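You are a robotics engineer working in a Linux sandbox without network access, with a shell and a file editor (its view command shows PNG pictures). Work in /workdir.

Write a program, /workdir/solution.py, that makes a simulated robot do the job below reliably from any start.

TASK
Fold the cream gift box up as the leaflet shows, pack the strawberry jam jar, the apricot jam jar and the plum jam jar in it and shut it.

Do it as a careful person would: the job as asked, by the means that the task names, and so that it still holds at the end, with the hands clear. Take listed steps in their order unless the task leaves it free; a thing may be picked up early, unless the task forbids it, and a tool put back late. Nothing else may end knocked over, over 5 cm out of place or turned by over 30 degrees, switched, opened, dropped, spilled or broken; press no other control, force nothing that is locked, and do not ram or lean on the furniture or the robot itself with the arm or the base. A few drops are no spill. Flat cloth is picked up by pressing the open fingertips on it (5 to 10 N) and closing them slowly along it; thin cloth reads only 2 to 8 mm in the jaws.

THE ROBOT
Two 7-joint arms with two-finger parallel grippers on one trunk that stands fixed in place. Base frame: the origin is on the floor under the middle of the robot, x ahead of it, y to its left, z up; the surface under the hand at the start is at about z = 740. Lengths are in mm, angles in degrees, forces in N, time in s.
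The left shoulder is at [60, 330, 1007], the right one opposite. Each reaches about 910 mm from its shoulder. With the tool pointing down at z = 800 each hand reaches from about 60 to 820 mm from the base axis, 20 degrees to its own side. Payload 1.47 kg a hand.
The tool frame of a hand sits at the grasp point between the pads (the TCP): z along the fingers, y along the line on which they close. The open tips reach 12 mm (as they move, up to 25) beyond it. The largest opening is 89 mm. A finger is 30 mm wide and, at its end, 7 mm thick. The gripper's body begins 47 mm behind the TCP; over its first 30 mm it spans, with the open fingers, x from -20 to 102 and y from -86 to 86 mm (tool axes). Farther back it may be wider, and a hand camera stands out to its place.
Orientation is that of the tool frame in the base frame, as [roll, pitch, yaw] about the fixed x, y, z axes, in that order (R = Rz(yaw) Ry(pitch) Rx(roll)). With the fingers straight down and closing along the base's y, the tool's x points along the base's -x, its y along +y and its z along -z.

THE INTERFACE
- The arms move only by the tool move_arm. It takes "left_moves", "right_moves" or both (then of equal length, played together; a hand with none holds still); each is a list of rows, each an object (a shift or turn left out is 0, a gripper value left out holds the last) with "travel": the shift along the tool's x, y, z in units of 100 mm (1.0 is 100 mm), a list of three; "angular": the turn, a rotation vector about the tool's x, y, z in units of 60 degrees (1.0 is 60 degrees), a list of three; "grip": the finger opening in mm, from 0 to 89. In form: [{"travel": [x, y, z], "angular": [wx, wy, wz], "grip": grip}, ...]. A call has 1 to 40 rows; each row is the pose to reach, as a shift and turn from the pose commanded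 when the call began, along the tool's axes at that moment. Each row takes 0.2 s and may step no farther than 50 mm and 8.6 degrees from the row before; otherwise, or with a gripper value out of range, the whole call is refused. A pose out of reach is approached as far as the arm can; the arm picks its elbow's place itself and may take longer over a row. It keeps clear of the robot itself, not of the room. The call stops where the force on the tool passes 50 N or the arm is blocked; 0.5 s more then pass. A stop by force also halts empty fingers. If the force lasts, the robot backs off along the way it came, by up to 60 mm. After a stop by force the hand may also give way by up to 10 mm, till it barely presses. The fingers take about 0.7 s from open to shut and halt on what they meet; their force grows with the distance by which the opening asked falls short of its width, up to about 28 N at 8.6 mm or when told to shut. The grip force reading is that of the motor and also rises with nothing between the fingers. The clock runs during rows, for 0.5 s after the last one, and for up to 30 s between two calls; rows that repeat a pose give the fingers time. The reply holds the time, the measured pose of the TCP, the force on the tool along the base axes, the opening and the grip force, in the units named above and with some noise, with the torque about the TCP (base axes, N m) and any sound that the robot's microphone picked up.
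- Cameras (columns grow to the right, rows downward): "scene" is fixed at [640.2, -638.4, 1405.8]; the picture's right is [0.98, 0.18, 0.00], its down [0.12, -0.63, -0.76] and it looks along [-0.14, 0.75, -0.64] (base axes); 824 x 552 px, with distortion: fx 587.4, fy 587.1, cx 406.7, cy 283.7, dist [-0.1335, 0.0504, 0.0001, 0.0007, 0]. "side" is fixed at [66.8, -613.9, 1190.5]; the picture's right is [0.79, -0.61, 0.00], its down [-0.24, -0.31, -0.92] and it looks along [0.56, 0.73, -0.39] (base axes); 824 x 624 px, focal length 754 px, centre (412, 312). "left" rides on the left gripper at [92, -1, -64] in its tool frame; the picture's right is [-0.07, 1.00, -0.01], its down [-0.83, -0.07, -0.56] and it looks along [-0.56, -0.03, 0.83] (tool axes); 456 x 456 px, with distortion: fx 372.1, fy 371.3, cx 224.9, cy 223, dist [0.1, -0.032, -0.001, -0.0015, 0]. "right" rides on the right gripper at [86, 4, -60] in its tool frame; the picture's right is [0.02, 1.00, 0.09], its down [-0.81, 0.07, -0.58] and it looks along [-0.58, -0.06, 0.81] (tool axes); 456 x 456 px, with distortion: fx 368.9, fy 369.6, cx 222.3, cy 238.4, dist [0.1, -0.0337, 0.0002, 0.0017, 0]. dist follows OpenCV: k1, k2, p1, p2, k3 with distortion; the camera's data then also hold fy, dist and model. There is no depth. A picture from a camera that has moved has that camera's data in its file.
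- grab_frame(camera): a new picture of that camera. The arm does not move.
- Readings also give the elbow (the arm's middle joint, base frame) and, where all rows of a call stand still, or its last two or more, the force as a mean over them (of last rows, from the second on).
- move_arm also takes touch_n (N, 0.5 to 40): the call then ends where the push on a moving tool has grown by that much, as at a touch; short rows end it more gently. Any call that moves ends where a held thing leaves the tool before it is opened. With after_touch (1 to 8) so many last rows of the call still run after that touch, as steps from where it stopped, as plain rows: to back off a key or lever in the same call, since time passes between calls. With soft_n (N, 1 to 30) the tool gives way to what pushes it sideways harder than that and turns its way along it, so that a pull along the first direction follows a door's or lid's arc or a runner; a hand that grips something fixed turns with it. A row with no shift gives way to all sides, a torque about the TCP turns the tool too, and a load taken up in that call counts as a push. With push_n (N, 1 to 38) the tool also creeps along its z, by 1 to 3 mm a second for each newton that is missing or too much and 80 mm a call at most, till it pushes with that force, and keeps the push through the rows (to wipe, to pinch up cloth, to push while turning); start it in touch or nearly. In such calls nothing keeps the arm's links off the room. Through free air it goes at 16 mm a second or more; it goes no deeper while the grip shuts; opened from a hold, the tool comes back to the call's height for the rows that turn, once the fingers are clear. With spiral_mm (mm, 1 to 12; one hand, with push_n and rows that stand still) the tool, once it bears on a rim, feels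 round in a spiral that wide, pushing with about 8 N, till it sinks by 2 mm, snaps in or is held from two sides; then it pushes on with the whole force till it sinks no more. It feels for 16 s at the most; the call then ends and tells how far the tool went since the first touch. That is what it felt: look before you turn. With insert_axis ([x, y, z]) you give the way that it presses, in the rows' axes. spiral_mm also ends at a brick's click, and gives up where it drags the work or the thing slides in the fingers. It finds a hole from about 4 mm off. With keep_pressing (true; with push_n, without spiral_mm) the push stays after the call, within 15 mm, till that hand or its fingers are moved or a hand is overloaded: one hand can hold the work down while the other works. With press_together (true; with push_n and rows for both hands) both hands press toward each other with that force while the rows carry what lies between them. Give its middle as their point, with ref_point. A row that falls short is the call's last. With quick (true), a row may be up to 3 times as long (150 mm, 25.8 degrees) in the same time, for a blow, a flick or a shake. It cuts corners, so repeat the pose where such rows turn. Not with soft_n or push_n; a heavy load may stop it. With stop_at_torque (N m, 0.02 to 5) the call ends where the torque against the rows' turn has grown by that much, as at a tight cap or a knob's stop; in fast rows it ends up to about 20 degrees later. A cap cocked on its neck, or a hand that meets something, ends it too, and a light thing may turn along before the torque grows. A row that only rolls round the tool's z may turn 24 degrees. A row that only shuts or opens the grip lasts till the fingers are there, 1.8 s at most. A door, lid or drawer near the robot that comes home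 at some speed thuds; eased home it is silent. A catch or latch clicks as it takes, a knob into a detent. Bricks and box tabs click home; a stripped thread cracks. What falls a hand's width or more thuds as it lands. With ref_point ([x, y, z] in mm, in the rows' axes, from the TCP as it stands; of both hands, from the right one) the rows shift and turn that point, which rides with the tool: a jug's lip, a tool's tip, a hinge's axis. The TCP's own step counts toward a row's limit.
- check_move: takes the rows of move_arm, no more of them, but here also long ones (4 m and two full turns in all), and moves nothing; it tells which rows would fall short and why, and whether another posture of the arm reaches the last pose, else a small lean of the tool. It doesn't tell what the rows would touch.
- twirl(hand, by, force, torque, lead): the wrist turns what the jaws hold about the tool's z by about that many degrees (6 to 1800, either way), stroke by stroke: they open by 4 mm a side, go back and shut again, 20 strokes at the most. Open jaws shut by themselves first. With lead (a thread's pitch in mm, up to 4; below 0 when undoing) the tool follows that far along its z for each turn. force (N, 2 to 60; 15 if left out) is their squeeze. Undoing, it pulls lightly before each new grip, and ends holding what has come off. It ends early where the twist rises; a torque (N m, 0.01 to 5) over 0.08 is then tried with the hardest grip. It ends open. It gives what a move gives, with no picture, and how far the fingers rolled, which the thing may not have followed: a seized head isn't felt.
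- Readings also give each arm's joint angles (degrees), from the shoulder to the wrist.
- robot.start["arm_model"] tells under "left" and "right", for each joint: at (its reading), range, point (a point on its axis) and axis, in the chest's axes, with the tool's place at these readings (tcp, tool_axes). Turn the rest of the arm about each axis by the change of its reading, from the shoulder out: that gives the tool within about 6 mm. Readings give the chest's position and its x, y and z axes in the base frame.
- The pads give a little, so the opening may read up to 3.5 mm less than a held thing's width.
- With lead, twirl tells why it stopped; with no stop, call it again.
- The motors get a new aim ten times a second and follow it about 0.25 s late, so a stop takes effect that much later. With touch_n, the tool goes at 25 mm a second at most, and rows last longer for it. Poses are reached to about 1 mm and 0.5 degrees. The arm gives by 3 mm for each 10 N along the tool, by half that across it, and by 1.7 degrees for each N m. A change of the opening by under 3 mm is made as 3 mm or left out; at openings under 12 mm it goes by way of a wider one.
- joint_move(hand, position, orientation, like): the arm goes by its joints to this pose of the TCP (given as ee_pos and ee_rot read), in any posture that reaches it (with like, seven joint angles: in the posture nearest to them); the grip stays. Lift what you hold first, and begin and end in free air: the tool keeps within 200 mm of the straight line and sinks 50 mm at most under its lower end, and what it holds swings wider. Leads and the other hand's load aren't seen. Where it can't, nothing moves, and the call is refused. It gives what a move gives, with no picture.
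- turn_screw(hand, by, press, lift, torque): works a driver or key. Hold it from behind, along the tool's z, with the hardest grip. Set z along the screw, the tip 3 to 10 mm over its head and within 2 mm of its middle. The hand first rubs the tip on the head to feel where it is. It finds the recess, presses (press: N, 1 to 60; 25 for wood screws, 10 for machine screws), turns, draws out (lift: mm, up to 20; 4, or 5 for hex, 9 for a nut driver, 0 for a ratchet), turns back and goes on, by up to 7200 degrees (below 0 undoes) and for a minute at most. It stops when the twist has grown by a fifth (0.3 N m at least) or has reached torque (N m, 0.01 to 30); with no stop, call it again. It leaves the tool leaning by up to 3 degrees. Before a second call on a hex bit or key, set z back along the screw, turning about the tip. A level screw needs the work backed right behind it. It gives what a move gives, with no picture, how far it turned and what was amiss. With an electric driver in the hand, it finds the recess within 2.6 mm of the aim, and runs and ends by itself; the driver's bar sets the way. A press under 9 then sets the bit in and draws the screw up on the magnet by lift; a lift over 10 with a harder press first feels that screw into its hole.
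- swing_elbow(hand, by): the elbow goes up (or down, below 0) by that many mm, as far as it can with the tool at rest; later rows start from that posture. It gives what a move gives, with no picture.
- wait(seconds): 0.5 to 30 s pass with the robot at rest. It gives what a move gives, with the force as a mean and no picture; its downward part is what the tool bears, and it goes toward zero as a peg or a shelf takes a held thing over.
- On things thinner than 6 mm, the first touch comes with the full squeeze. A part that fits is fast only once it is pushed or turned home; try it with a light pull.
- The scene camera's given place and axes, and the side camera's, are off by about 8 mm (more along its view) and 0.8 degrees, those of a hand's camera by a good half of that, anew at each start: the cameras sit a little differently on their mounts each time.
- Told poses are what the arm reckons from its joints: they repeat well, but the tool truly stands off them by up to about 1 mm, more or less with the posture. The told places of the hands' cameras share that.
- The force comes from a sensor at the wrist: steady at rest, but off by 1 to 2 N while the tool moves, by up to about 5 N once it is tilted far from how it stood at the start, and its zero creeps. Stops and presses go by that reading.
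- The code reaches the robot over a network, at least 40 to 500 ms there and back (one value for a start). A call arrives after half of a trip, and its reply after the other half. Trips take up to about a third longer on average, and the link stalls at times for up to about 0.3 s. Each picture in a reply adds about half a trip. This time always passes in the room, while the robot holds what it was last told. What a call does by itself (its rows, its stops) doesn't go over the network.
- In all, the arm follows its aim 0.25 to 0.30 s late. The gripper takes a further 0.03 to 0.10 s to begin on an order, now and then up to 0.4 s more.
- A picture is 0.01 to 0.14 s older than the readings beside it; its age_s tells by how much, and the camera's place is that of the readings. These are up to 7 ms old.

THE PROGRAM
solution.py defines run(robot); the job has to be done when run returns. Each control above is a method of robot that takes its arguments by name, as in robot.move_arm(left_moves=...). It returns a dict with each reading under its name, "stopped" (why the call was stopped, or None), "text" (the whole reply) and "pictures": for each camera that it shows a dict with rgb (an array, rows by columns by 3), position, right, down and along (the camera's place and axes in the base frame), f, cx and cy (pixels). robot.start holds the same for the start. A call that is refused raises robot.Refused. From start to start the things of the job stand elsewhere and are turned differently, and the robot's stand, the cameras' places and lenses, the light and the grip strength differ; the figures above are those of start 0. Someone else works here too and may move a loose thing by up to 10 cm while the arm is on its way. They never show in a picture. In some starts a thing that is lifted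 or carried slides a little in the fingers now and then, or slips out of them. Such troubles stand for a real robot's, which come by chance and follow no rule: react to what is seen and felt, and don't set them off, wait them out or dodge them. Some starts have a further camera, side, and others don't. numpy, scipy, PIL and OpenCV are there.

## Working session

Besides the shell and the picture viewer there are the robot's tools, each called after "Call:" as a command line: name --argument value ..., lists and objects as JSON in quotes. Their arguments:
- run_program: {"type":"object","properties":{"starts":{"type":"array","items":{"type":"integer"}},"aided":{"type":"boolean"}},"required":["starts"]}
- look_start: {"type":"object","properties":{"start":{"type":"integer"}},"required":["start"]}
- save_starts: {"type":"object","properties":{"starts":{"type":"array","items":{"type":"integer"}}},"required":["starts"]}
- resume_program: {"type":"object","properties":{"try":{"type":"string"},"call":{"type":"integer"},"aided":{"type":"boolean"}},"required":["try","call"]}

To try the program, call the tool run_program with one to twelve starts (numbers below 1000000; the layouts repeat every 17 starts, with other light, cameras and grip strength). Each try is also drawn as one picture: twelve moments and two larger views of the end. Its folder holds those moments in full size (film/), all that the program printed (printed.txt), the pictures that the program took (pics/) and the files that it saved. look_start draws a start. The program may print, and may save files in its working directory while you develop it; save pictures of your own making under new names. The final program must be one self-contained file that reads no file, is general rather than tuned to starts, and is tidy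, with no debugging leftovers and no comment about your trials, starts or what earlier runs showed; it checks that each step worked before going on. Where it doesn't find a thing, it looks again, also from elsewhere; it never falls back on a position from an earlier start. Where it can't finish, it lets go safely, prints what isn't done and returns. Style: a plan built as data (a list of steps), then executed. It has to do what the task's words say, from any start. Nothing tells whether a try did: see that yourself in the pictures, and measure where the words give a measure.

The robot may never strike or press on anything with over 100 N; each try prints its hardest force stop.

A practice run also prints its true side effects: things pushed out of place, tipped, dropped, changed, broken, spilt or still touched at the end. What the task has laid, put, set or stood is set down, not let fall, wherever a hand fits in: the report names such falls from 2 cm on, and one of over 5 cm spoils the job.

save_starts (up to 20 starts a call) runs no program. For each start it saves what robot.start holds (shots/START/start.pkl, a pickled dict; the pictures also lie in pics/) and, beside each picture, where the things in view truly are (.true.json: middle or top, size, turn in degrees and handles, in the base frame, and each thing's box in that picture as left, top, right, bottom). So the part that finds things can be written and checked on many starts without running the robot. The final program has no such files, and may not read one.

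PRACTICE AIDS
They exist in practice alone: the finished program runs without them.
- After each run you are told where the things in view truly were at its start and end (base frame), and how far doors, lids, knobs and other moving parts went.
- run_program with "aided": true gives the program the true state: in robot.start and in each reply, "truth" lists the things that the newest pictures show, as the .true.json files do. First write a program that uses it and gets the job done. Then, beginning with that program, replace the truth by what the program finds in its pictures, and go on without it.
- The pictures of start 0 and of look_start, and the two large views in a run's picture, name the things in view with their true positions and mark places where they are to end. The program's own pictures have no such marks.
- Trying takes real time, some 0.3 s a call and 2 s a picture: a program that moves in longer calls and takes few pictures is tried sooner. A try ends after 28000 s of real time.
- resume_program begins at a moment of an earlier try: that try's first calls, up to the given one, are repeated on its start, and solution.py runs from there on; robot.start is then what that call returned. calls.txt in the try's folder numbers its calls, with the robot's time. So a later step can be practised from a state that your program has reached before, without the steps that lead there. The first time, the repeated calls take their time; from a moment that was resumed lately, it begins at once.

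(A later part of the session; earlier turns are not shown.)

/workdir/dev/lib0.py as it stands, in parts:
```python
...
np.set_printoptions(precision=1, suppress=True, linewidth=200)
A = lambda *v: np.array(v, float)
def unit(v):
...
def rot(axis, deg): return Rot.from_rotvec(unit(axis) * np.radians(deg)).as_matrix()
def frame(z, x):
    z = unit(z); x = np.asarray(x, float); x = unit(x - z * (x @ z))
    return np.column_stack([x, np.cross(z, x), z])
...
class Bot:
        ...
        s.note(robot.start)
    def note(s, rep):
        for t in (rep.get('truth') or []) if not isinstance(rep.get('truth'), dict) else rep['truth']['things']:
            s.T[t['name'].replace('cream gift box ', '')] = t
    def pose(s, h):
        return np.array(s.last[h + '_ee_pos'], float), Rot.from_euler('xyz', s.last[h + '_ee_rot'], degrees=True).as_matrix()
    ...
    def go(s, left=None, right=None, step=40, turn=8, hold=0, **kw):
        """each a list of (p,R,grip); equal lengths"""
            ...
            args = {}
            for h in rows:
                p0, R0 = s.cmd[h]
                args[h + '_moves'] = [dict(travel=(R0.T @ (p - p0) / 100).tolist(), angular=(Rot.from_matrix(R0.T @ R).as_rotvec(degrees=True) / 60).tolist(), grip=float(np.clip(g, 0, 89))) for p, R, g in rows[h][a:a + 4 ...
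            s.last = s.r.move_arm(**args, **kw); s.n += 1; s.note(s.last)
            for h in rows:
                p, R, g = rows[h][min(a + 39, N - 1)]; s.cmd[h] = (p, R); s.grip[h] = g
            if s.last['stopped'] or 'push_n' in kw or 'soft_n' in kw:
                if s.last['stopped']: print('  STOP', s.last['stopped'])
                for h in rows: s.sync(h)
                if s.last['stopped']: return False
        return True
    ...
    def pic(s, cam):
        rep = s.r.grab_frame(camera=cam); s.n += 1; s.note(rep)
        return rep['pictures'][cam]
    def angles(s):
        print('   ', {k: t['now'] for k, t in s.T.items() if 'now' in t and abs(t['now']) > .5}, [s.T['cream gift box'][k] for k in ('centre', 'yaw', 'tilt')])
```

View /workdir/dev/v/a.png

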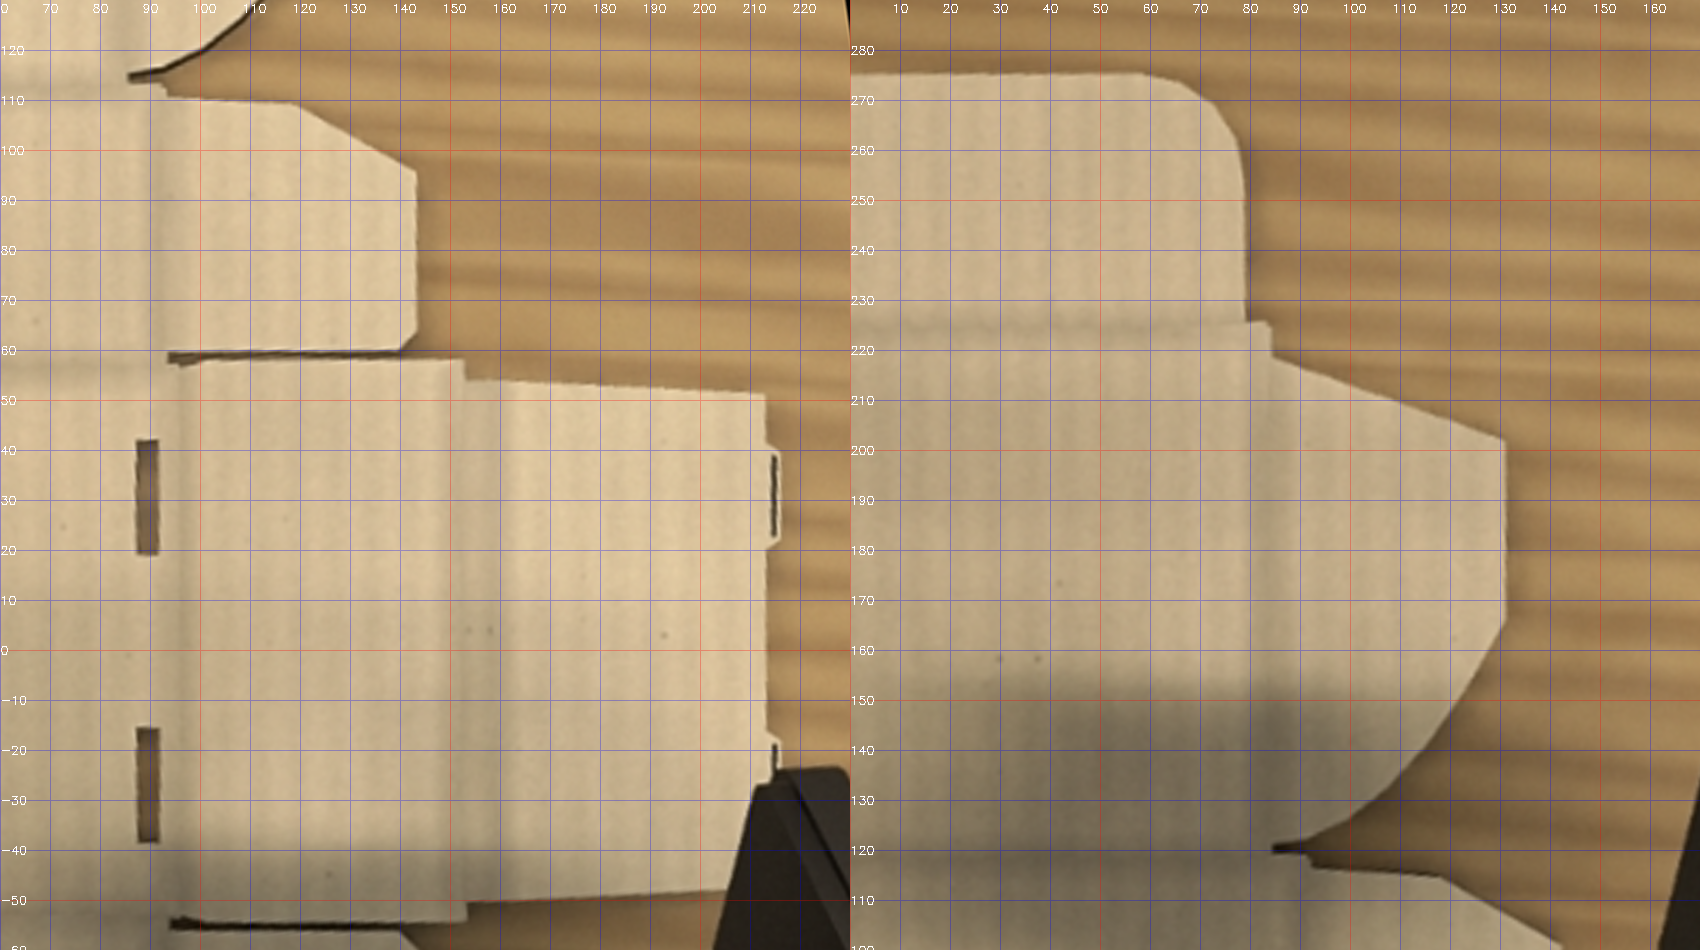

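View /workdir/dev/v/b.png

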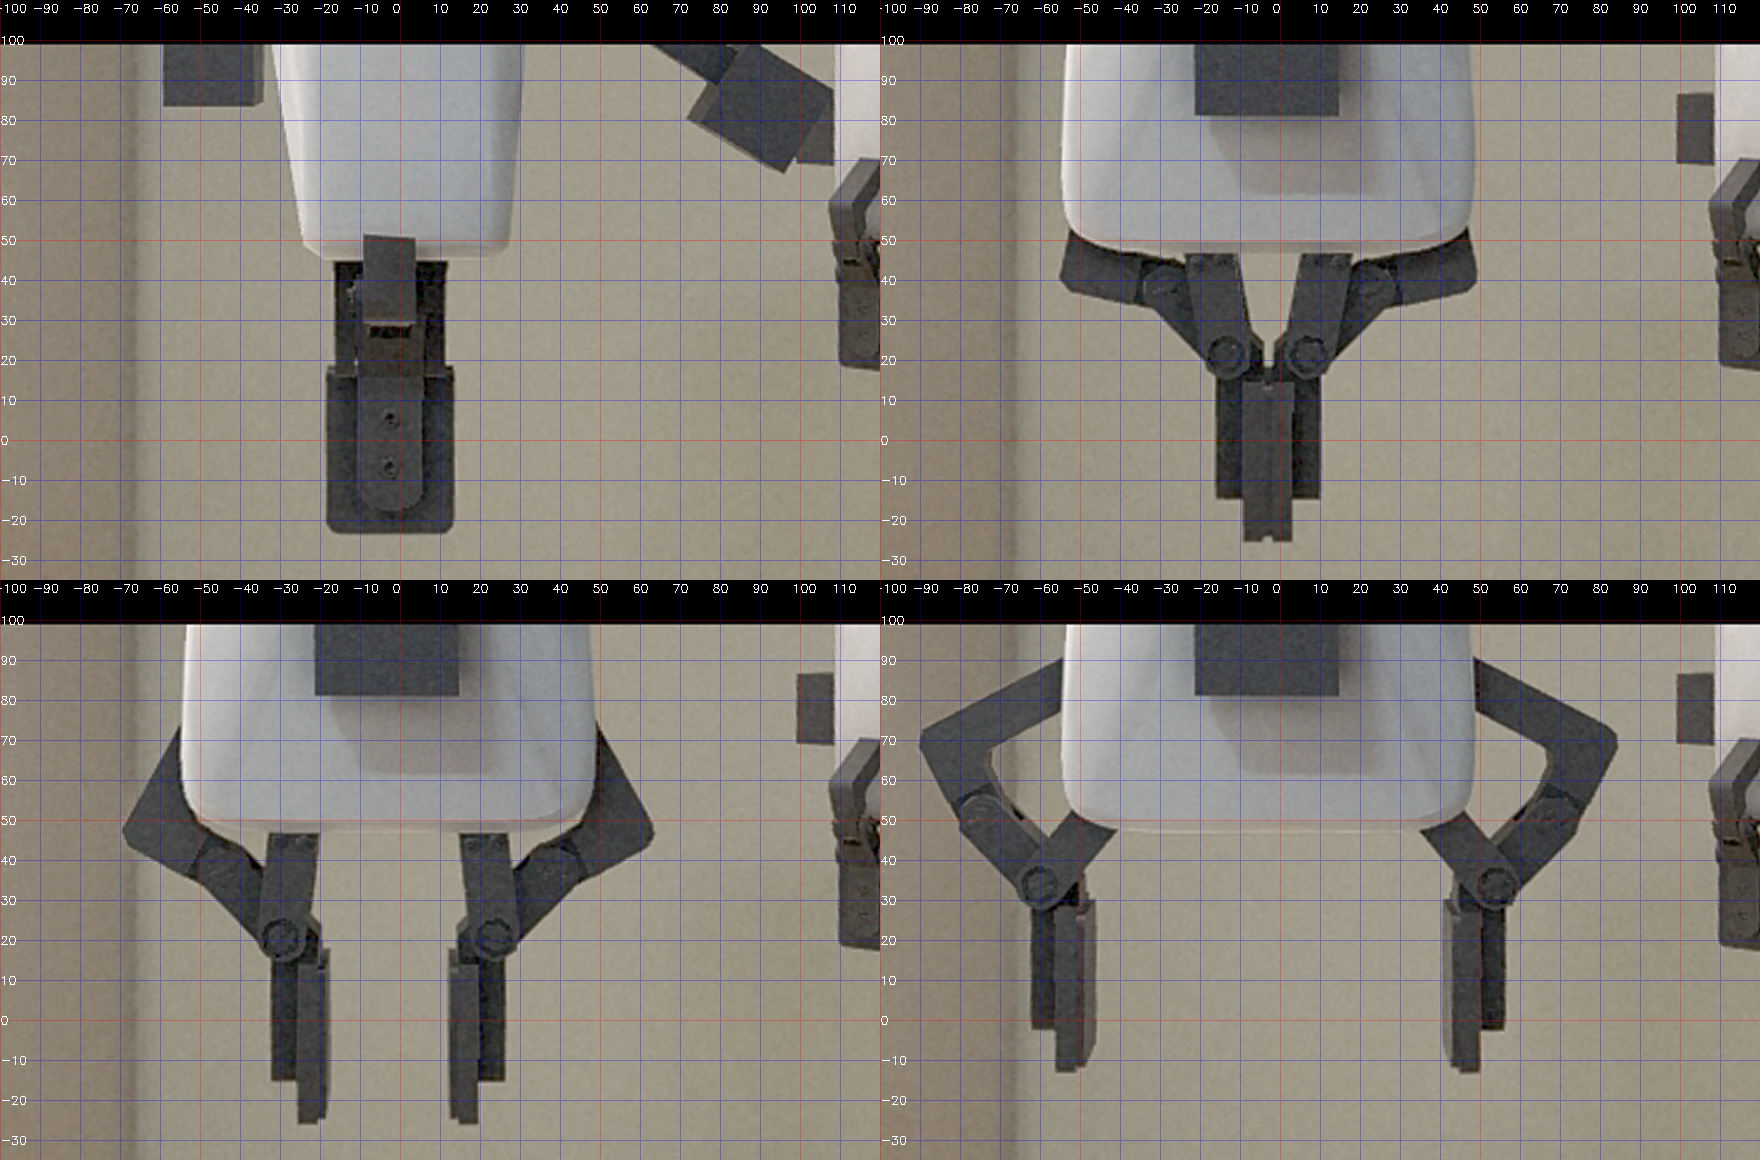

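```bash
cd /workdir; cat >> dev/lib0.py <<'EOF'
def dirn(az): return A(np.cos(np.radians(az)),np.sin(np.radians(az)),0)
def down(az): return frame([0,0,-1],dirn(az))
def lean(R, az, deg):
    """lean the hand's body toward azimuth az"""
    return rot(dirn(az+90),deg)@R
def tipz(g): return -17.1+np.sqrt(42**2-(g/2-14.5)**2)
class Box:
    def __init__(s,o,yaw): s.o=np.array(o,float); s.R=rot([0,0,1],yaw)
    def W(s,p,R,g=0,off=(0,0,0)):
        Rw=s.R@R
        return (s.o+s.R@np.array(p,float)-Rw@(A(*off)+A(0,0,tipz(g))),Rw,g)
    def tip(s,b,h,off=(0,0,0)):
        p,R=b.pose(h); return s.R.T@(p+R@(A(*off)+A(0,0,tipz(b.last[h+'_grip_width'])))-s.o)
    def F(s,b,h): return s.R.T@np.array(b.last.get(h+'_mean force',b.last[h+'_force']))
def extra(b):
    for k,v in b.last.items():
        if not k.startswith(('left_','right_','chest','text','time','truth','pictures')) and 'joints allow' not in k and v: print('   !!',k,v)
def st(b,B,tag=''):
    print(f"[{b.n}] {b.last['time']} {tag}",*[f"|{h[0]} {B.tip(b,h)} F{np.array2string(B.F(b,h),precision=2)} g{b.last[h+'_grip_width']}" for h in H]); extra(b); b.angles()
def wait(b,t): b.last=b.r.wait(seconds=t); b.n+=1; b.note(b.last)
EOF
cat > dev/e2.py <<'EOF'
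def run(robot):
    b = Bot(robot); B=Box((448.7,-71,740),-92.3)
    RL=lean(down(-70),180,20)
    RR=lean(down(180),0,0)
    b.go(left=[B.W((-150,0,150),RL)],right=[B.W((230,0,150),RR)]); st(b,B)
    b.go(left=[B.W((-50,0,12),RL)],right=[B.W((240,0,10),RR)],hold=2); st(b,B)
    b.go(left=[B.W((-50,0,-10),RL)],step=1,touch_n=3); st(b,B,'touch')
    z=B.tip(b,'left')[2]
    b.go(left=[B.W((-50,0,z-3),RL)],hold=2); st(b,B,'press')
    b.go(right=[B.W((240,0,-5),RR)],step=1,touch_n=2); st(b,B,'touch')
    z0=B.tip(b,'right')[2]+B.F(b,'right')[2]*.0
    for dz in (0,.5,1):
        b.go(right=[B.W((234,0,z0+dz),RR)],hold=2); st(b,B,'up')
    b.go(right=[B.W((220,0,z0+1),RR)],step=.5,touch_n=2); st(b,B,'edge')
    x0=B.tip(b,'right')[0]
    b.go(right=[B.W((x0-.5,0,z0+1),RR)],hold=2); st(b,B,'edge')
    r=119
    arc=lambda a,e=0:(x0-.5-e-r+r*np.cos(np.radians(a)),0,z0+1+r*np.sin(np.radians(a)))
    for a in (2,5,10,20,30,45):
        b.go(right=[B.W(arc(a,a*.1),RR)],step=4,hold=2); st(b,B,a)
    b.pic('side')
    b.go(right=[B.W((260,0,90),RR)],step=10,hold=2); st(b,B,'released')
    wait(b,5); st(b,B)
    wait(b,20); st(b,B)
    b.pic('side')
EOF
cat dev/lib0.py dev/e2.py > solution.py
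```

```text
(no output)
```

Call:
run_program --starts '[0]' --aided true

```text
start 0: the program ran to its end; ended at 65 s after 21 calls; force stops 0; side effects: jam box is still touched; picture: runs/005_start0/film.png
truly, at the start (base frame, mm): cream gift box middle [449.0, -71.0, 742.0], turned -92.0 degrees; strawberry jam jar middle [682.0, 112.0, 760.0], turned -90.0 degrees; cream gift box inside top [453.0, -71.0, 743.0], turned -92.0 degrees; apricot jam jar middle [536.0, 233.0, 760.0], turned -123.0 degrees; plum jam jar middle [613.0, 230.0, 760.0], turned 74.0 degrees; cream gift box right outer wall middle [444.0, -194.0, 742.0], turned to -0.0 degrees (shut 90.0, open 0.0); cream gift box right wall top middle [443.0, -226.0, 742.0], turned to 0.0 degrees (shut 90.0, open 0.0); cream gift box right front ear middle [360.0, -183.0, 742.0], turned to -0.0 degrees (shut 90.0, open 0.0); cream gift box right back ear middle [528.0, -189.0, 742.0], turned to 0.0 degrees (shut 90.0, open 0.0); cream gift box front wall middle [364.0, -68.0, 742.0], turned to 0.0 degrees (shut 90.0, open 0.0); cream gift box back wall middle [534.0, -75.0, 742.0], turned to -0.0 degrees (shut 90.0, open 0.0); cream gift box right inner wall middle [441.0, -258.0, 742.0], turned to 0.0 degrees (shut 90.0, open 0.0); cream gift box right lid wing middle [615.0, -181.0, 742.0], turned to 0.0 degrees (shut 90.0, open 0.0); cream gift box lid middle [618.0, -78.0, 742.0], turned to -0.0 degrees (shut 90.0, open 0.0); cream gift box left outer wall middle [454.0, 51.0, 742.0], turned to -0.0 degrees (shut 90.0, open 0.0); cream gift box left front ear middle [369.0, 47.0, 742.0], turned to -0.0 degrees (shut 90.0, open 0.0)
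truly, at the end (base frame, mm): cream gift box middle [449.0, -71.0, 742.0], turned -92.0 degrees; strawberry jam jar middle [682.0, 112.0, 760.0], turned -90.0 degrees; cream gift box inside top [453.0, -71.0, 743.0], turned -92.0 degrees; apricot jam jar middle [536.0, 233.0, 760.0], turned -123.0 degrees; plum jam jar middle [613.0, 230.0, 760.0], turned 74.0 degrees; cream gift box left outer wall middle [454.0, 52.0, 742.0], turned to 0.0 degrees (shut 90.0, open 0.0); cream gift box left wall top middle [455.0, 84.0, 742.0], turned to -0.0 degrees (shut 90.0, open 0.0); cream gift box left front ear middle [370.0, 47.0, 742.0], turned to 0.0 degrees (shut 90.0, open 0.0); cream gift box left back ear middle [538.0, 41.0, 742.0], turned to 0.0 degrees (shut 90.0, open 0.0); cream gift box front wall middle [364.0, -67.0, 742.0], turned to 0.0 degrees (shut 90.0, open 0.0); cream gift box back wall middle [535.0, -74.0, 742.0], turned to -0.0 degrees (shut 90.0, open 0.0); cream gift box left inner wall middle [457.0, 116.0, 742.0], turned to 0.0 degrees (shut 90.0, open 0.0); mixer handle middle [375.0, -390.0, 756.0], turned 42.0 degrees; cream gift box right inner wall middle [441.0, -257.0, 742.0], turned to 0.0 degrees (shut 90.0, open 0.0); cream gift box right wall top middle [443.0, -225.0, 742.0], turned to -0.0 degrees (shut 90.0, open 0.0); new cartridge middle [516.0, -448.0, 779.0], turned -57.0 degrees
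truly, parts that move: cream gift box right outer wall turns from 90 (shut) to 0 (open) degrees: -0 at the start, -0 to -0 on the way, 0 at the end; cream gift box right wall top turns from 90 (shut) to 0 (open) degrees: 0 at the start, 0 to 0 on the way, -0 at the end; cream gift box right front ear turns from 90 (shut) to 0 (open) degrees: -0 at the start, -0 to -0 on the way, 0 at the end; cream gift box right back ear turns from 90 (shut) to 0 (open) degrees: 0 at the start, 0 to 0 on the way, 0 at the end; cream gift box front wall turns from 90 (shut) to 0 (open) degrees: 0 at the start, 0 to 0 on the way, 0 at the end; cream gift box back wall turns from 90 (shut) to 0 (open) degrees: -0 at the start, -0 to -0 on the way, -0 at the end; cream gift box right inner wall turns from 90 (shut) to 0 (open) degrees: 0 at the start, 0 to 0 on the way, 0 at the end; cream gift box right lid wing turns from 90 (shut) to 0 (open) degrees: 0 at the start, 0 to 0 on the way, 0 at the end
42.0], -92.0, 0]
[7] 14.8 up |l [-50.    0.3   7.7] F[ 0.87 -0.32  2.02] g0.0 |r [234.1  -0.2   2.2] F[ 0.03 -0.09  0.15] g0.0
    {} [[449.0, -71.0, 742.0], -92.0, 0]
[8] 16.2 up |l [-50.    0.3   7.7] F[ 0.94 -0.27  1.99] g0.0 |r [234.1  -0.2   3.4] F[-0.   -0.16  0.09] g0.0
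    {} [[449.0, -71.0, 742.0], -92.0, 0]
  STOP stopped in row 12 (right hand): the force on the tool changed by as much as was asked; the commanded pose now lies on the row's line, as far along as the tool got
[9] 19.4 edge |l [-50.4   0.5   7.9] F[0.6  0.12 1.4 ] g0.0 |r [228.9  -0.3   3.2] F[-0.   0.1  0. ] g0.0
   !! stopped stopped in row 12 (right hand): the force on the tool changed by as much as was asked; the commanded pose now lies on the row's line, as far along as the tool got
   !! stopped in row 12 (right hand) the force on the tool changed by as much as was asked; the commanded pose now lies on the row's line, as far along as the tool got
    {} [[449.0, -71.0, 742.0], -92.0, 0]
[10] 20.8 edge |l [-50.2   0.4   7.9] F[0.59 0.05 1.26] g0.0 |r [229.   -0.2   3.2] F[ 0.11 -0.05  0.09] g0.0
    {} [[449.0, -71.0, 742.0], -92.0, 0]
[11] 22.5 2 |l [-50.2   0.4   7.9] F[ 0.69 -0.07  1.23] g0.0 |r [228.9   0.3   7.8] F[-0.   -0.23  0.17] g0.0
    {} [[449.0, -71.0, 742.0], -92.0, 0]
[12] 24.1 5 |l [-50.2   0.4   7.9] F[ 0.8  -0.12  1.24] g0.0 |r [227.6  -0.1  13.2] F[ 0.05 -0.2   0.05] g0.0
    {} [[449.0, -71.0, 742.0], -92.0, 0]
[13] 26.0 10 |l [-50.2   0.4   7.9] F[ 0.83 -0.13  1.25] g0.0 |r [226.2   0.6  23.5] F[ 0.02 -0.14  0.13] g0.0
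    {} [[449.0, -71.0, 742.0], -92.0, 0]
[14] 28.5 20 |l [-50.2   0.4   7.9] F[ 0.87 -0.1   1.24] g0.0 |r [219.6  -0.4  43.5] F[-0.02 -0.29  0.06] g0.0
    {} [[449.0, -71.0, 742.0], -92.0, 0]
[15] 31.0 30 |l [-50.2   0.4   7.9] F[ 0.87 -0.14  1.24] g0.0 |r [209.5   0.4  62.9] F[ 0.11 -0.35  0.03] g0.0
    {} [[449.0, -71.0, 742.0], -92.0, 0]
[16] 34.0 45 |l [-50.2   0.4   7.9] F[ 0.9  -0.15  1.25] g0.0 |r [189.5  -0.   87.4] F[ 0.07 -0.27  0.08] g0.0
    {} [[449.0, -71.0, 742.0], -92.0, 0]
[18] 37.3 released |l [-50.2   0.4   7.9] F[ 0.83 -0.09  1.26] g0.0 |r [260.5  -0.3  89.5] F[ 0.29 -0.17  0.03] g0.0
    {} [[449.0, -71.0, 742.0], -92.0, 0]
[19] 43.1  |l [-50.2   0.4   7.9] F[ 0.9  -0.04  1.23] g0.0 |r [260.4  -0.2  89.6] F[ 0.14 -0.16 -0.01] g0.0
    {} [[449.0, -71.0, 742.0], -92.0, 0]
[20] 64.0  |l [-50.2   0.4   7.9] F[ 0.9  -0.11  1.2 ] g0.0 |r [260.4  -0.2  89.6] F[ 0.12 -0.17  0.02] g0.0
    {} [[449.0, -71.0, 742.0], -92.0, 0]
```

```bash
cd /workdir; cat $(ls -d runs/* | tail -1)/printed.txt
```

```text
[1] 3.2  |l [-150.2    0.1  150. ] F[ 0.61 -0.28  0.9 ] g0.0 |r [230.4   0.1 150. ] F[-0.21  0.19  0.4 ] g0.0
    {} [[449.0, -71.0, 742.0], -92.0, 0]
[2] 5.4  |l [-49.9   0.4  12. ] F[1.24 0.25 0.47] g0.0 |r [240.4   0.2   9.9] F[ 0.01  0.29 -0.17] g0.0
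    {} [[449.0, -71.0, 742.0], -92.0, 0]
  STOP stopped in row 7 (left hand): the force on the tool changed by as much as was asked; the commanded pose now lies on the row's line, as far along as the tool got
[3] 7.7 touch |l [-49.8   0.5   8.1] F[ 0.8  -0.07  1.3 ] g0.0 |r [240.3   0.2  10. ] F[-0.01  0.3   0.2 ] g0.0
   !! stopped stopped in row 7 (left hand): the force on the tool changed by as much as was asked; the commanded pose now lies on the row's line, as far along as the tool got
   !! stopped in row 7 (left hand) the force on the tool changed by as much as was asked; the commanded pose now lies on the row's line, as far along as the tool got
    {} [[449.0, -71.0, 742.0], -92.0, 0]
[4] 9.2 press |l [-49.9   0.5   7.4] F[1.39 0.55 3.66] g0.0 |r [240.3   0.2  10. ] F[-0.09  0.02  0.22] g0.0
    {} [[449.0, -71.0, 742.0], -92.0, 0]
  STOP stopped in row 10 (right hand): the force on the tool changed by as much as was asked; the commanded pose now lies on the row's line, as far along as the tool got
[5] 11.9 touch |l [-50.    0.3   7.7] F[ 1.11 -0.16  1.9 ] g0.0 |r [240.7   0.4   2.1] F[0.2  0.01 0.6 ] g0.0
   !! stopped stopped in row 10 (right hand): the force on the tool changed by as much as was asked; the commanded pose now lies on the row's line, as far along as the tool got
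   !! stopped in row 10 (right hand) the force on the tool changed by as much as was asked; the commanded pose now lies on the row's line, as far along as the tool got
    {} [[449.0, -71.0, 742.0], -92.0, 0]
[6] 13.3 up |l [-50.    0.3   7.7] F[ 0.92 -0.29  2.04] g0.0 |r [234.1  -0.3   2.2] F[-0.11 -0.09  0.15] g0.0
    {} [[449.0, -71.0, 742.0], -92.0, 0]
[7] 14.8 up |l [-50.    0.3   7.7] F[ 0.87 -0.32  2.02] g0.0 |r [234.1  -0.2   2.2] F[ 0.03 -0.09  0.15] g0.0
    {} [[449.0, -71.0, 742.0], -92.0, 0]
[8] 16.2 up |l [-50.    0.3   7.7] F[ 0.94 -0.27  1.99] g0.0 |r [234.1  -0.2   3.4] F[-0.   -0.16  0.09] g0.0
    {} [[449.0, -71.0, 742.0], -92.0, 0]
  STOP stopped in row 12 (right hand): the force on the tool changed by as much as was asked; the commanded pose now lies on the row's line, as far along as the tool got
[9] 19.4 edge |l [-50.4   0.5   7.9] F[0.6  0.12 1.4 ] g0.0 |r [228.9  -0.3   3.2] F[-0.   0.1  0. ] g0.0
   !! stopped stopped in row 12 (right hand): the force on the tool changed by as much as was asked; the commanded pose now lies on the row's line, as far along as the tool got
   !! stopped in row 12 (right hand) the force on the tool changed by as much as was asked; the commanded pose now lies on the row's line, as far along as the tool got
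    {} [[449.0, -71.0, 742.0], -92.0, 0]
[10] 20.8 edge |l [-50.2   0.4   7.9] F[0.59 0.05 1.26] g0.0 |r [229.   -0.2   3.2] F[ 0.11 -0.05  0.09] g0.0
    {} [[449.0, -71.0, 742.0], -92.0, 0]
[11] 22.5 2 |l [-50.2   0.4   7.9] F[ 0.69 -0.07  1.23] g0.0 |r [228.9   0.3   7.8] F[-0.   -0.23  0.17] g0.0
    {} [[449.0, -71.0, 742.0], -92.0, 0]
[12] 24.1 5 |l [-50.2   0.4   7.9] F[ 0.8  -0.12  1.24] g0.0 |r [227.6  -0.1  13.2] F[ 0.05 -0.2   0.05] g0.0
    {} [[449.0, -71.0, 742.0], -92.0, 0]
[13] 26.0 10 |l [-50.2   0.4   7.9] F[ 0.83 -0.13  1.25] g0.0 |r [226.2   0.6  23.5] F[ 0.02 -0.14  0.13] g0.0
    {} [[449.0, -71.0, 742.0], -92.0, 0]
[14] 28.5 20 |l [-50.2   0.4   7.9] F[ 0.87 -0.1   1.24] g0.0 |r [219.6  -0.4  43.5] F[-0.02 -0.29  0.06] g0.0
    {} [[449.0, -71.0, 742.0], -92.0, 0]
[15] 31.0 30 |l [-50.2   0.4   7.9] F[ 0.87 -0.14  1.24] g0.0 |r [209.5   0.4  62.9] F[ 0.11 -0.35  0.03] g0.0
    {} [[449.0, -71.0, 742.0], -92.0, 0]
[16] 34.0 45 |l [-50.2   0.4   7.9] F[ 0.9  -0.15  1.25] g0.0 |r [189.5  -0.   87.4] F[ 0.07 -0.27  0.08] g0.0
    {} [[449.0, -71.0, 742.0], -92.0, 0]
[18] 37.3 released |l [-50.2   0.4   7.9] F[ 0.83 -0.09  1.26] g0.0 |r [260.5  -0.3  89.5] F[ 0.29 -0.17  0.03] g0.0
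    {} [[449.0, -71.0, 742.0], -92.0, 0]
[19] 43.1  |l [-50.2   0.4   7.9] F[ 0.9  -0.04  1.23] g0.0 |r [260.4  -0.2  89.6] F[ 0.14 -0.16 -0.01] g0.0
    {} [[449.0, -71.0, 742.0], -92.0, 0]
[20] 64.0  |l [-50.2   0.4   7.9] F[ 0.9  -0.11  1.2 ] g0.0 |r [260.4  -0.2  89.6] F[ 0.12 -0.17  0.02] g0.0
    {} [[449.0, -71.0, 742.0], -92.0, 0]
```

```bash
cd /workdir; python3 - <<'EOF'
s=open('dev/lib0.py').read()
s=s.replace("def tipz(g): return -17.1+np.sqrt(42**2-(g/2-14.5)**2)","def tipz(g): return -30+np.sqrt(55**2-(g/2-9)**2)")
s=s.replace("A = lambda","import builtins\n_log=open('log.txt','w')\ndef print(*a): builtins.print(*a,file=_log,flush=True)\nA = lambda",1)
s=s.replace("print('  STOP', s.last['stopped'])","print('  STOP', s.last['stopped'][:70])")
s=s.replace("'truth','pictures'))","'truth','pictures','stopped'))")
s=s.replace("""for h in H]); extra(b); b.angles()""","""for h in H],b.angles()); extra(b)""")
s=s.replace("""print('   ', {k: t['now'] for k, t in s.T.items() if 'now' in t and abs(t['now']) > .5}, [s.T['cream gift box'][k] for k in ('centre', 'yaw', 'tilt')])""",
"""return ' '.join(f"{''.join(w[0] for w in k.split())}={t['now']:.0f}" for k, t in sorted(s.T.items()) if 'now' in t and abs(t['now']) > .5 and t['n']==s.nn)+' @%d,%d,%d/%d/%d'%(*s.T['cream gift box']['centre'],s.T['cream gift box']['yaw'],s.T['cream gift box']['tilt'])""")
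s=s.replace("""    def note(s, rep):
""","""    nn = 0
    def note(s, rep):
        s.nn += 1
""").replace("s.T[t['name'].replace('cream gift box ', '')] = t","s.T[t['name'].replace('cream gift box ', '')] = dict(t, n=s.nn)")
s=s.replace(" g{b.last[h+'_grip_width']}\" for h in H],b","\" for h in H],b")
open('dev/lib0.py','w').write(s)
EOF
cat > dev/e2.py <<'EOF'
def run(robot):
    b = Bot(robot); B=Box((448.7,-71,740),-92.3)
    RL=lean(down(-70),180,20)
    RR=lean(down(180),0,0)
    b.go(left=[B.W((-150,0,150),RL),B.W((-50,0,12),RL)],right=[B.W((230,0,150),RR),B.W((240,0,6),RR)],hold=2); st(b,B)
    b.go(left=[B.W((-50,0,-10),RL)],step=1,touch_n=3); st(b,B,'touch')
    b.go(left=[(None,None,None)],hold=4,push_n=15,keep_pressing=True); st(b,B,'press')
    b.go(right=[B.W((240,0,-5),RR)],step=1,touch_n=2); st(b,B,'touch')
    z0=B.tip(b,'right')[2]
    b.go(right=[B.W((234,0,z0+1),RR)],hold=2); st(b,B,'up')
    b.go(right=[B.W((220,0,z0+1),RR)],step=.5,touch_n=2); st(b,B,'edge')
    x0=B.tip(b,'right')[0]
    for e in (.5,1,1.5,2,2.5):
        b.go(right=[B.W((x0-e,0,z0+1),RR)],hold=2); st(b,B,'edge')
    r=119
    arc=lambda a,e=0:(x0-2.5-e-r+r*np.cos(np.radians(a)),0,z0+1+r*np.sin(np.radians(a)))
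    for a in (2,5,10,20,30,45):
        b.go(right=[B.W(arc(a,a*.1),RR)],step=4,hold=2); st(b,B,a)
    b.pic('side')
    b.go(right=[B.W((260,0,90),RR)],step=10,hold=2); st(b,B,'released')
    wait(b,5); st(b,B)
    b.pic('side')
EOF
cat dev/lib0.py dev/e2.py > solution.py; cat > dev/log.sh <<'EOF'
cd /workdir; d=$(ls -d runs/* | tail -${1:-1} | head -1); echo $d; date; cat $(find $d -name log.txt); tail -5 $d/printed.txt
EOF
chmod +x dev/log.sh
```

```text
(no output)
```

Call:
run_program --starts '[0]' --aided true

```text
start 0: the program ran to its end; ended at 46 s after 21 calls; force stops 0; side effects: jam box is still touched; picture: runs/006_start0/film.png
truly, at the start (base frame, mm): cream gift box middle [449.0, -71.0, 742.0], turned -92.0 degrees; strawberry jam jar middle [682.0, 112.0, 760.0], turned -90.0 degrees; cream gift box inside top [453.0, -71.0, 743.0], turned -92.0 degrees; apricot jam jar middle [536.0, 233.0, 760.0], turned -123.0 degrees; plum jam jar middle [613.0, 230.0, 760.0], turned 74.0 degrees; cream gift box right outer wall middle [444.0, -194.0, 742.0], turned to -0.0 degrees (shut 90.0, open 0.0); cream gift box right wall top middle [443.0, -226.0, 742.0], turned to 0.0 degrees (shut 90.0, open 0.0); cream gift box right front ear middle [360.0, -183.0, 742.0], turned to -0.0 degrees (shut 90.0, open 0.0); cream gift box right back ear middle [528.0, -189.0, 742.0], turned to 0.0 degrees (shut 90.0, open 0.0); cream gift box front wall middle [364.0, -68.0, 742.0], turned to 0.0 degrees (shut 90.0, open 0.0); cream gift box back wall middle [534.0, -75.0, 742.0], turned to -0.0 degrees (shut 90.0, open 0.0); cream gift box right inner wall middle [441.0, -258.0, 742.0], turned to 0.0 degrees (shut 90.0, open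 0.0); cream gift box right lid wing middle [615.0, -181.0, 742.0], turned to 0.0 degrees (shut 90.0, open 0.0); cream gift box lid middle [618.0, -78.0, 742.0], turned to -0.0 degrees (shut 90.0, open 0.0); cream gift box left outer wall middle [454.0, 51.0, 742.0], turned to -0.0 degrees (shut 90.0, open 0.0); cream gift box left front ear middle [369.0, 47.0, 742.0], turned to -0.0 degrees (shut 90.0, open 0.0)
truly, at the end (base frame, mm): cream gift box middle [451.0, -74.0, 742.0], turned -92.0 degrees; strawberry jam jar middle [682.0, 112.0, 760.0], turned -90.0 degrees; cream gift box inside top [455.0, -74.0, 743.0], turned -92.0 degrees; apricot jam jar middle [536.0, 233.0, 760.0], turned -123.0 degrees; plum jam jar middle [613.0, 230.0, 760.0], turned 74.0 degrees; cream gift box left outer wall middle [455.0, 49.0, 742.0], turned to 0.0 degrees (shut 90.0, open 0.0); cream gift box left wall top middle [456.0, 81.0, 742.0], turned to -0.0 degrees (shut 90.0, open 0.0); cream gift box left front ear middle [371.0, 44.0, 742.0], turned to 0.0 degrees (shut 90.0, open 0.0); cream gift box left back ear middle [539.0, 38.0, 742.0], turned to 0.0 degrees (shut 90.0, open 0.0); cream gift box front wall middle [366.0, -71.0, 742.0], turned to 0.0 degrees (shut 90.0, open 0.0); cream gift box back wall middle [537.0, -77.0, 742.0], turned to 0.0 degrees (shut 90.0, open 0.0); cream gift box left inner wall middle [458.0, 113.0, 742.0], turned to -0.0 degrees (shut 90.0, open 0.0); cream gift box right inner wall middle [445.0, -260.0, 743.0], turned to 0.1 degrees (shut 90.0, open 0.0); mixer handle middle [375.0, -390.0, 756.0], turned 42.0 degrees; cream gift box right wall top middle [446.0, -228.0, 743.0], turned to -0.1 degrees (shut 90.0, open 0.0); new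 cartridge middle [516.0, -448.0, 779.0], turned -57.0 degrees
truly, parts that move: cream gift box right outer wall turns from 90 (shut) to 0 (open) degrees: -0 at the start, -0 to 9.3 on the way, 0.9 at the end; cream gift box right wall top turns from 90 (shut) to 0 (open) degrees: 0 at the start, -0.1 to 12.2 on the way, -0.1 at the end; cream gift box right front ear turns from 90 (shut) to 0 (open) degrees: -0 at the start, -0 to -0 on the way, 0 at the end; cream gift box right back ear turns from 90 (shut) to 0 (open) degrees: 0 at the start, 0 to 0 on the way, 0 at the end; cream gift box front wall turns from 90 (shut) to 0 (open) degrees: 0 at the start, 0 to 0 on the way, 0 at the end; cream gift box back wall turns from 90 (shut) to 0 (open) degrees: -0 at the start, -0 to -0 on the way, 0 at the end; cream gift box right inner wall turns from 90 (shut) to 0 (open) degrees: 0 at the start, 0 to 11.5 on the way, 0.1 at the end; cream gift box right lid wing turns from 90 (shut) to 0 (open) degrees: 0 at the start, 0 to 0 on the way, 0 at the end
```

```bash
/workdir/dev/log.sh
```

```text
runs/006_start0
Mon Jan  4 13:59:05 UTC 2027
[1] 4.5  |l [-50.1  -0.1  11.7] F[1.13 0.27 0.27] |r [240.9  -0.1   5.7] F[-0.07  0.33 -0.14]  @449,-71,742/-92/0
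  STOP stopped in row 9 (left hand): the force on the tool changed by as much
[2] 7.2 touch |l [-50.2   0.5   6. ] F[ 0.9  -0.06  1.9 ] |r [240.9  -0.    5.9] F[ 0.2  -0.09  0.1 ]  @449,-71,742/-92/0
[3] 9.1 press |l [-48.    2.2   4.8] F[-2.84 -2.9  11.74] |r [240.8  -0.2   6. ] F[-0.1   0.02  0.23]  @451,-73,742/-92/0
  STOP stopped in row 8 (right hand): the force on the tool changed by as muc
[4] 11.4 touch |l [-48.    2.2   4.8] F[-3.67 -3.25 13.9 ] |r [240.7  -0.5   0.3] F[ 0.1 -0.1  0.5]  @451,-73,742/-92/0
[5] 12.8 up |l [-47.9   2.2   4.8] F[-3.59 -3.22 13.97] |r [234.1   0.1   1.7] F[ 0.06 -0.14  0.08]  @451,-73,742/-92/0
  STOP stopped in row 9 (right hand): the force on the tool changed by as muc
[6] 15.4 edge |l [-47.9   2.3   4.8] F[-3.57 -3.25 14.  ] |r [231.6   0.    0.6] F[0.58 0.42 0.1 ]  @451,-73,742/-92/0
[7] 16.9 edge |l [-47.7   2.4   4.8] F[-3.36 -3.01 13.78] |r [231.6   0.6   1.8] F[ 1.67 -0.8   0.16]  @451,-74,742/-92/0
[8] 18.4 edge |l [-47.7   2.5   4.8] F[-3.34 -2.94 13.79] |r [231.6   0.6   2.1] F[ 3.21 -0.18  0.13] row=1 @451,-74,742/-92/0
[9] 19.9 edge |l [-47.7   2.5   4.8] F[-3.34 -2.91 13.76] |r [231.6   0.6   2.1] F[ 3.2  -0.22  0.13] row=1 @451,-74,742/-92/0
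[10] 21.3 edge |l [-47.8   2.4   4.8] F[-3.39 -2.9  13.78] |r [231.7   0.6   2.2] F[4.9  0.13 0.13] row=1 @451,-74,742/-92/0
[11] 22.8 edge |l [-47.7   2.5   4.8] F[-3.37 -2.88 13.77] |r [231.7   0.6   2.3] F[4.91 0.05 0.15] row=1 @451,-74,742/-92/0
[12] 24.4 2 |l [-47.8   2.4   4.8] F[-3.4  -2.84 13.75] |r [231.6   0.3   5.3] F[ 6.65 -0.69  0.15] riw=1 row=2 rwt=1 @451,-74,742/-92/0
[13] 26.1 5 |l [-47.7   2.5   4.8] F[-3.31 -2.75 13.68] |r [231.1   0.3  12. ] F[ 5.53 -1.07  0.38] riw=2 row=3 rwt=3 @451,-74,742/-92/0
[14] 27.9 10 |l [-47.7   2.6   4.8] F[-3.35 -2.7  13.67] |r [228.8   0.5  22.9] F[ 6.08 -0.96  1.05] riw=7 row=4 rwt=7 @451,-74,742/-92/0
[15] 30.4 20 |l [-47.7   2.6   4.8] F[-3.24 -2.63 13.6 ] |r [221.7   0.7  43. ] F[ 3.93 -1.32  0.91] riw=12 row=9 rwt=12 @451,-74,742/-92/0
[16] 32.8 30 |l [-47.7   2.6   4.7] F[-3.27 -3.73 15.57] |r [210.    0.6  61.3] F[ 0.13 -0.19  0.15] row=1 @451,-74,742/-92/0
[17] 35.9 45 |l [-47.6   2.7   4.7] F[-3.18 -3.64 15.49] |r [189.8   0.2  86.2] F[ 0.36 -0.18  0.11] row=1 @451,-74,742/-92/0
[19] 39.1 released |l [-47.6   2.7   4.7] F[-3.17 -3.56 15.46] |r [260.3   0.1  90.4] F[ 0.36 -0.19  0.02]  @451,-74,742/-92/0
[20] 44.9  |l [-47.5   2.8   4.7] F[-3.05 -3.5  15.35] |r [260.2   0.   90.4] F[ 0.28 -0.22 -0.02]  @451,-74,742/-92/0
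```

```bash
cd /workdir; cat > dev/e2.py <<'EOF'
sind=lambda a:np.sin(np.radians(a)); cosd=lambda a:np.cos(np.radians(a))
def prof(a,L,rho=40,pre=2):
    """leading corner (out, up) from hinge foot"""
    if a<=90:
        return L*cosd(a)+1.5*sind(a)-pre*max(0,1-a/60), min(1+L*sind(a)*np.interp(a,[0,30,60],[1,1,.8]), rho+1.5)
    return rho*cosd(a)+1.5*sind(a), 1.5+rho*sind(a)-1.5*cosd(a)
def run(robot):
    b = Bot(robot); B=Box((448.7,-71,740),-92.3)
    RL=down(180-1)
    RR=down(-90)
    b.go(left=[B.W((-250,0,250),down(0)),B.W((-250,0,250),down(90)),B.W((-150,0,150),RL),B.W((-75,30,10),RL)],right=[B.W((60,-140,250),RR)]*3+[B.W((70,-140,6),RR)],hold=2); st(b,B)
    b.go(left=[B.W((-75,30,-10),RL)],step=1,touch_n=3); st(b,B,'touch')
    b.go(left=[(None,None,None)],hold=4,push_n=20,keep_pressing=True); st(b,B,'press')
    def F(a):
        o,u=prof(a,57.8); return B.W((60,-56.5-o-16,u),RR)
    b.go(right=[B.W((60,-136,1),RR)],hold=1); st(b,B)
    b.go(right=[F(0)],step=2,hold=2); st(b,B,0)
    b.pic('right')
    last=0
    for a in (5,10,15,20,30,45,60,75,90):
        b.go(right=[F(k) for k in range(last+5,a+1,5)],step=10,hold=3); st(b,B,a); last=a
    for top in (90,110,130,150,170):
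        b.go(right=[F(k) for k in range(90,top+1,10)],step=10,hold=3); st(b,B,top)
        b.go(right=[F(k) for k in range(top,89,-10)]+[B.W((60,-140,41),RR)],step=10,hold=3); st(b,B,'rel')
        wait(b,3); st(b,B)
        if top==130: wait(b,20); st(b,B); b.pic('side'); b.pic('right')
    b.pic('side')
EOF
cat dev/lib0.py dev/e2.py > solution.py
```

```text
(no output)
```

Call:
run_program --starts '[0]' --aided true

```text
start 0: the program ran to its end; ended at 113 s after 35 calls; force stops 0; side effects: jam box is still touched; picture: runs/007_start0/film.png
truly, at the start (base frame, mm): cream gift box middle [449.0, -71.0, 742.0], turned -92.0 degrees; strawberry jam jar middle [682.0, 112.0, 760.0], turned -90.0 degrees; cream gift box inside top [453.0, -71.0, 743.0], turned -92.0 degrees; apricot jam jar middle [536.0, 233.0, 760.0], turned -123.0 degrees; plum jam jar middle [613.0, 230.0, 760.0], turned 74.0 degrees; cream gift box right outer wall middle [444.0, -194.0, 742.0], turned to -0.0 degrees (shut 90.0, open 0.0); cream gift box right wall top middle [443.0, -226.0, 742.0], turned to 0.0 degrees (shut 90.0, open 0.0); cream gift box right front ear middle [360.0, -183.0, 742.0], turned to -0.0 degrees (shut 90.0, open 0.0); cream gift box right back ear middle [528.0, -189.0, 742.0], turned to 0.0 degrees (shut 90.0, open 0.0); cream gift box front wall middle [364.0, -68.0, 742.0], turned to 0.0 degrees (shut 90.0, open 0.0); cream gift box back wall middle [534.0, -75.0, 742.0], turned to -0.0 degrees (shut 90.0, open 0.0); cream gift box right inner wall middle [441.0, -258.0, 742.0], turned to 0.0 degrees (shut 90.0, open 0.0); cream gift box right lid wing middle [615.0, -181.0, 742.0], turned to 0.0 degrees (shut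 90.0, open 0.0); cream gift box lid middle [618.0, -78.0, 742.0], turned to -0.0 degrees (shut 90.0, open 0.0); cream gift box left outer wall middle [454.0, 51.0, 742.0], turned to -0.0 degrees (shut 90.0, open 0.0); cream gift box left front ear middle [369.0, 47.0, 742.0], turned to -0.0 degrees (shut 90.0, open 0.0)
truly, at the end (base frame, mm): cream gift box middle [451.0, -74.0, 742.0], turned -92.0 degrees; strawberry jam jar middle [682.0, 112.0, 760.0], turned -90.0 degrees; cream gift box inside top [455.0, -74.0, 743.0], turned -92.0 degrees; apricot jam jar middle [536.0, 233.0, 760.0], turned -123.0 degrees; plum jam jar middle [613.0, 230.0, 760.0], turned 74.0 degrees; cream gift box left outer wall middle [457.0, 49.0, 742.0], turned to 0.0 degrees (shut 90.0, open 0.0); cream gift box left back ear middle [540.0, 37.0, 742.0], turned to 0.0 degrees (shut 90.0, open 0.0); cream gift box left wall top middle [458.0, 81.0, 742.0], turned to -0.0 degrees (shut 90.0, open 0.0); cream gift box back wall middle [537.0, -77.0, 742.0], turned to 0.0 degrees (shut 90.0, open 0.0); cream gift box right front ear middle [362.0, -185.0, 742.0], turned to -0.0 degrees (shut 90.0, open 0.0); cream gift box front wall middle [366.0, -70.0, 742.0], turned to 0.0 degrees (shut 90.0, open 0.0); cream gift box left inner wall middle [459.0, 113.0, 742.0], turned to -0.0 degrees (shut 90.0, open 0.0); cream gift box left front ear middle [372.0, 45.0, 742.0], turned to -0.0 degrees (shut 90.0, open 0.0); cream gift box left lid wing middle [626.0, 22.0, 742.0], turned to 0.0 degrees (shut 90.0, open 0.0); cream gift box lid middle [621.0, -81.0, 742.0], turned to -0.0 degrees (shut 90.0, open 0.0); cream gift box right outer wall middle [446.0, -196.0, 742.0], turned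 to -0.0 degrees (shut 90.0, open 0.0)
truly, parts that move: cream gift box right outer wall turns from 90 (shut) to 0 (open) degrees: -0 at the start, -0 to -0 on the way, -0 at the end; cream gift box right wall top turns from 90 (shut) to 0 (open) degrees: 0 at the start, 0 to 0 on the way, -0 at the end; cream gift box right front ear turns from 90 (shut) to 0 (open) degrees: -0 at the start, -0 to -0 on the way, -0 at the end; cream gift box right back ear turns from 90 (shut) to 0 (open) degrees: 0 at the start, 0 to 0 on the way, 0 at the end; cream gift box front wall turns from 90 (shut) to 0 (open) degrees: 0 at the start, 0 to 0 on the way, 0 at the end; cream gift box back wall turns from 90 (shut) to 0 (open) degrees: -0 at the start, -0 to -0 on the way, 0 at the end; cream gift box right inner wall turns from 90 (shut) to 0 (open) degrees: 0 at the start, 0 to 0 on the way, 0 at the end; cream gift box right lid wing turns from 90 (shut) to 0 (open) degrees: 0 at the start, 0 to 0 on the way, 0 at the end
```

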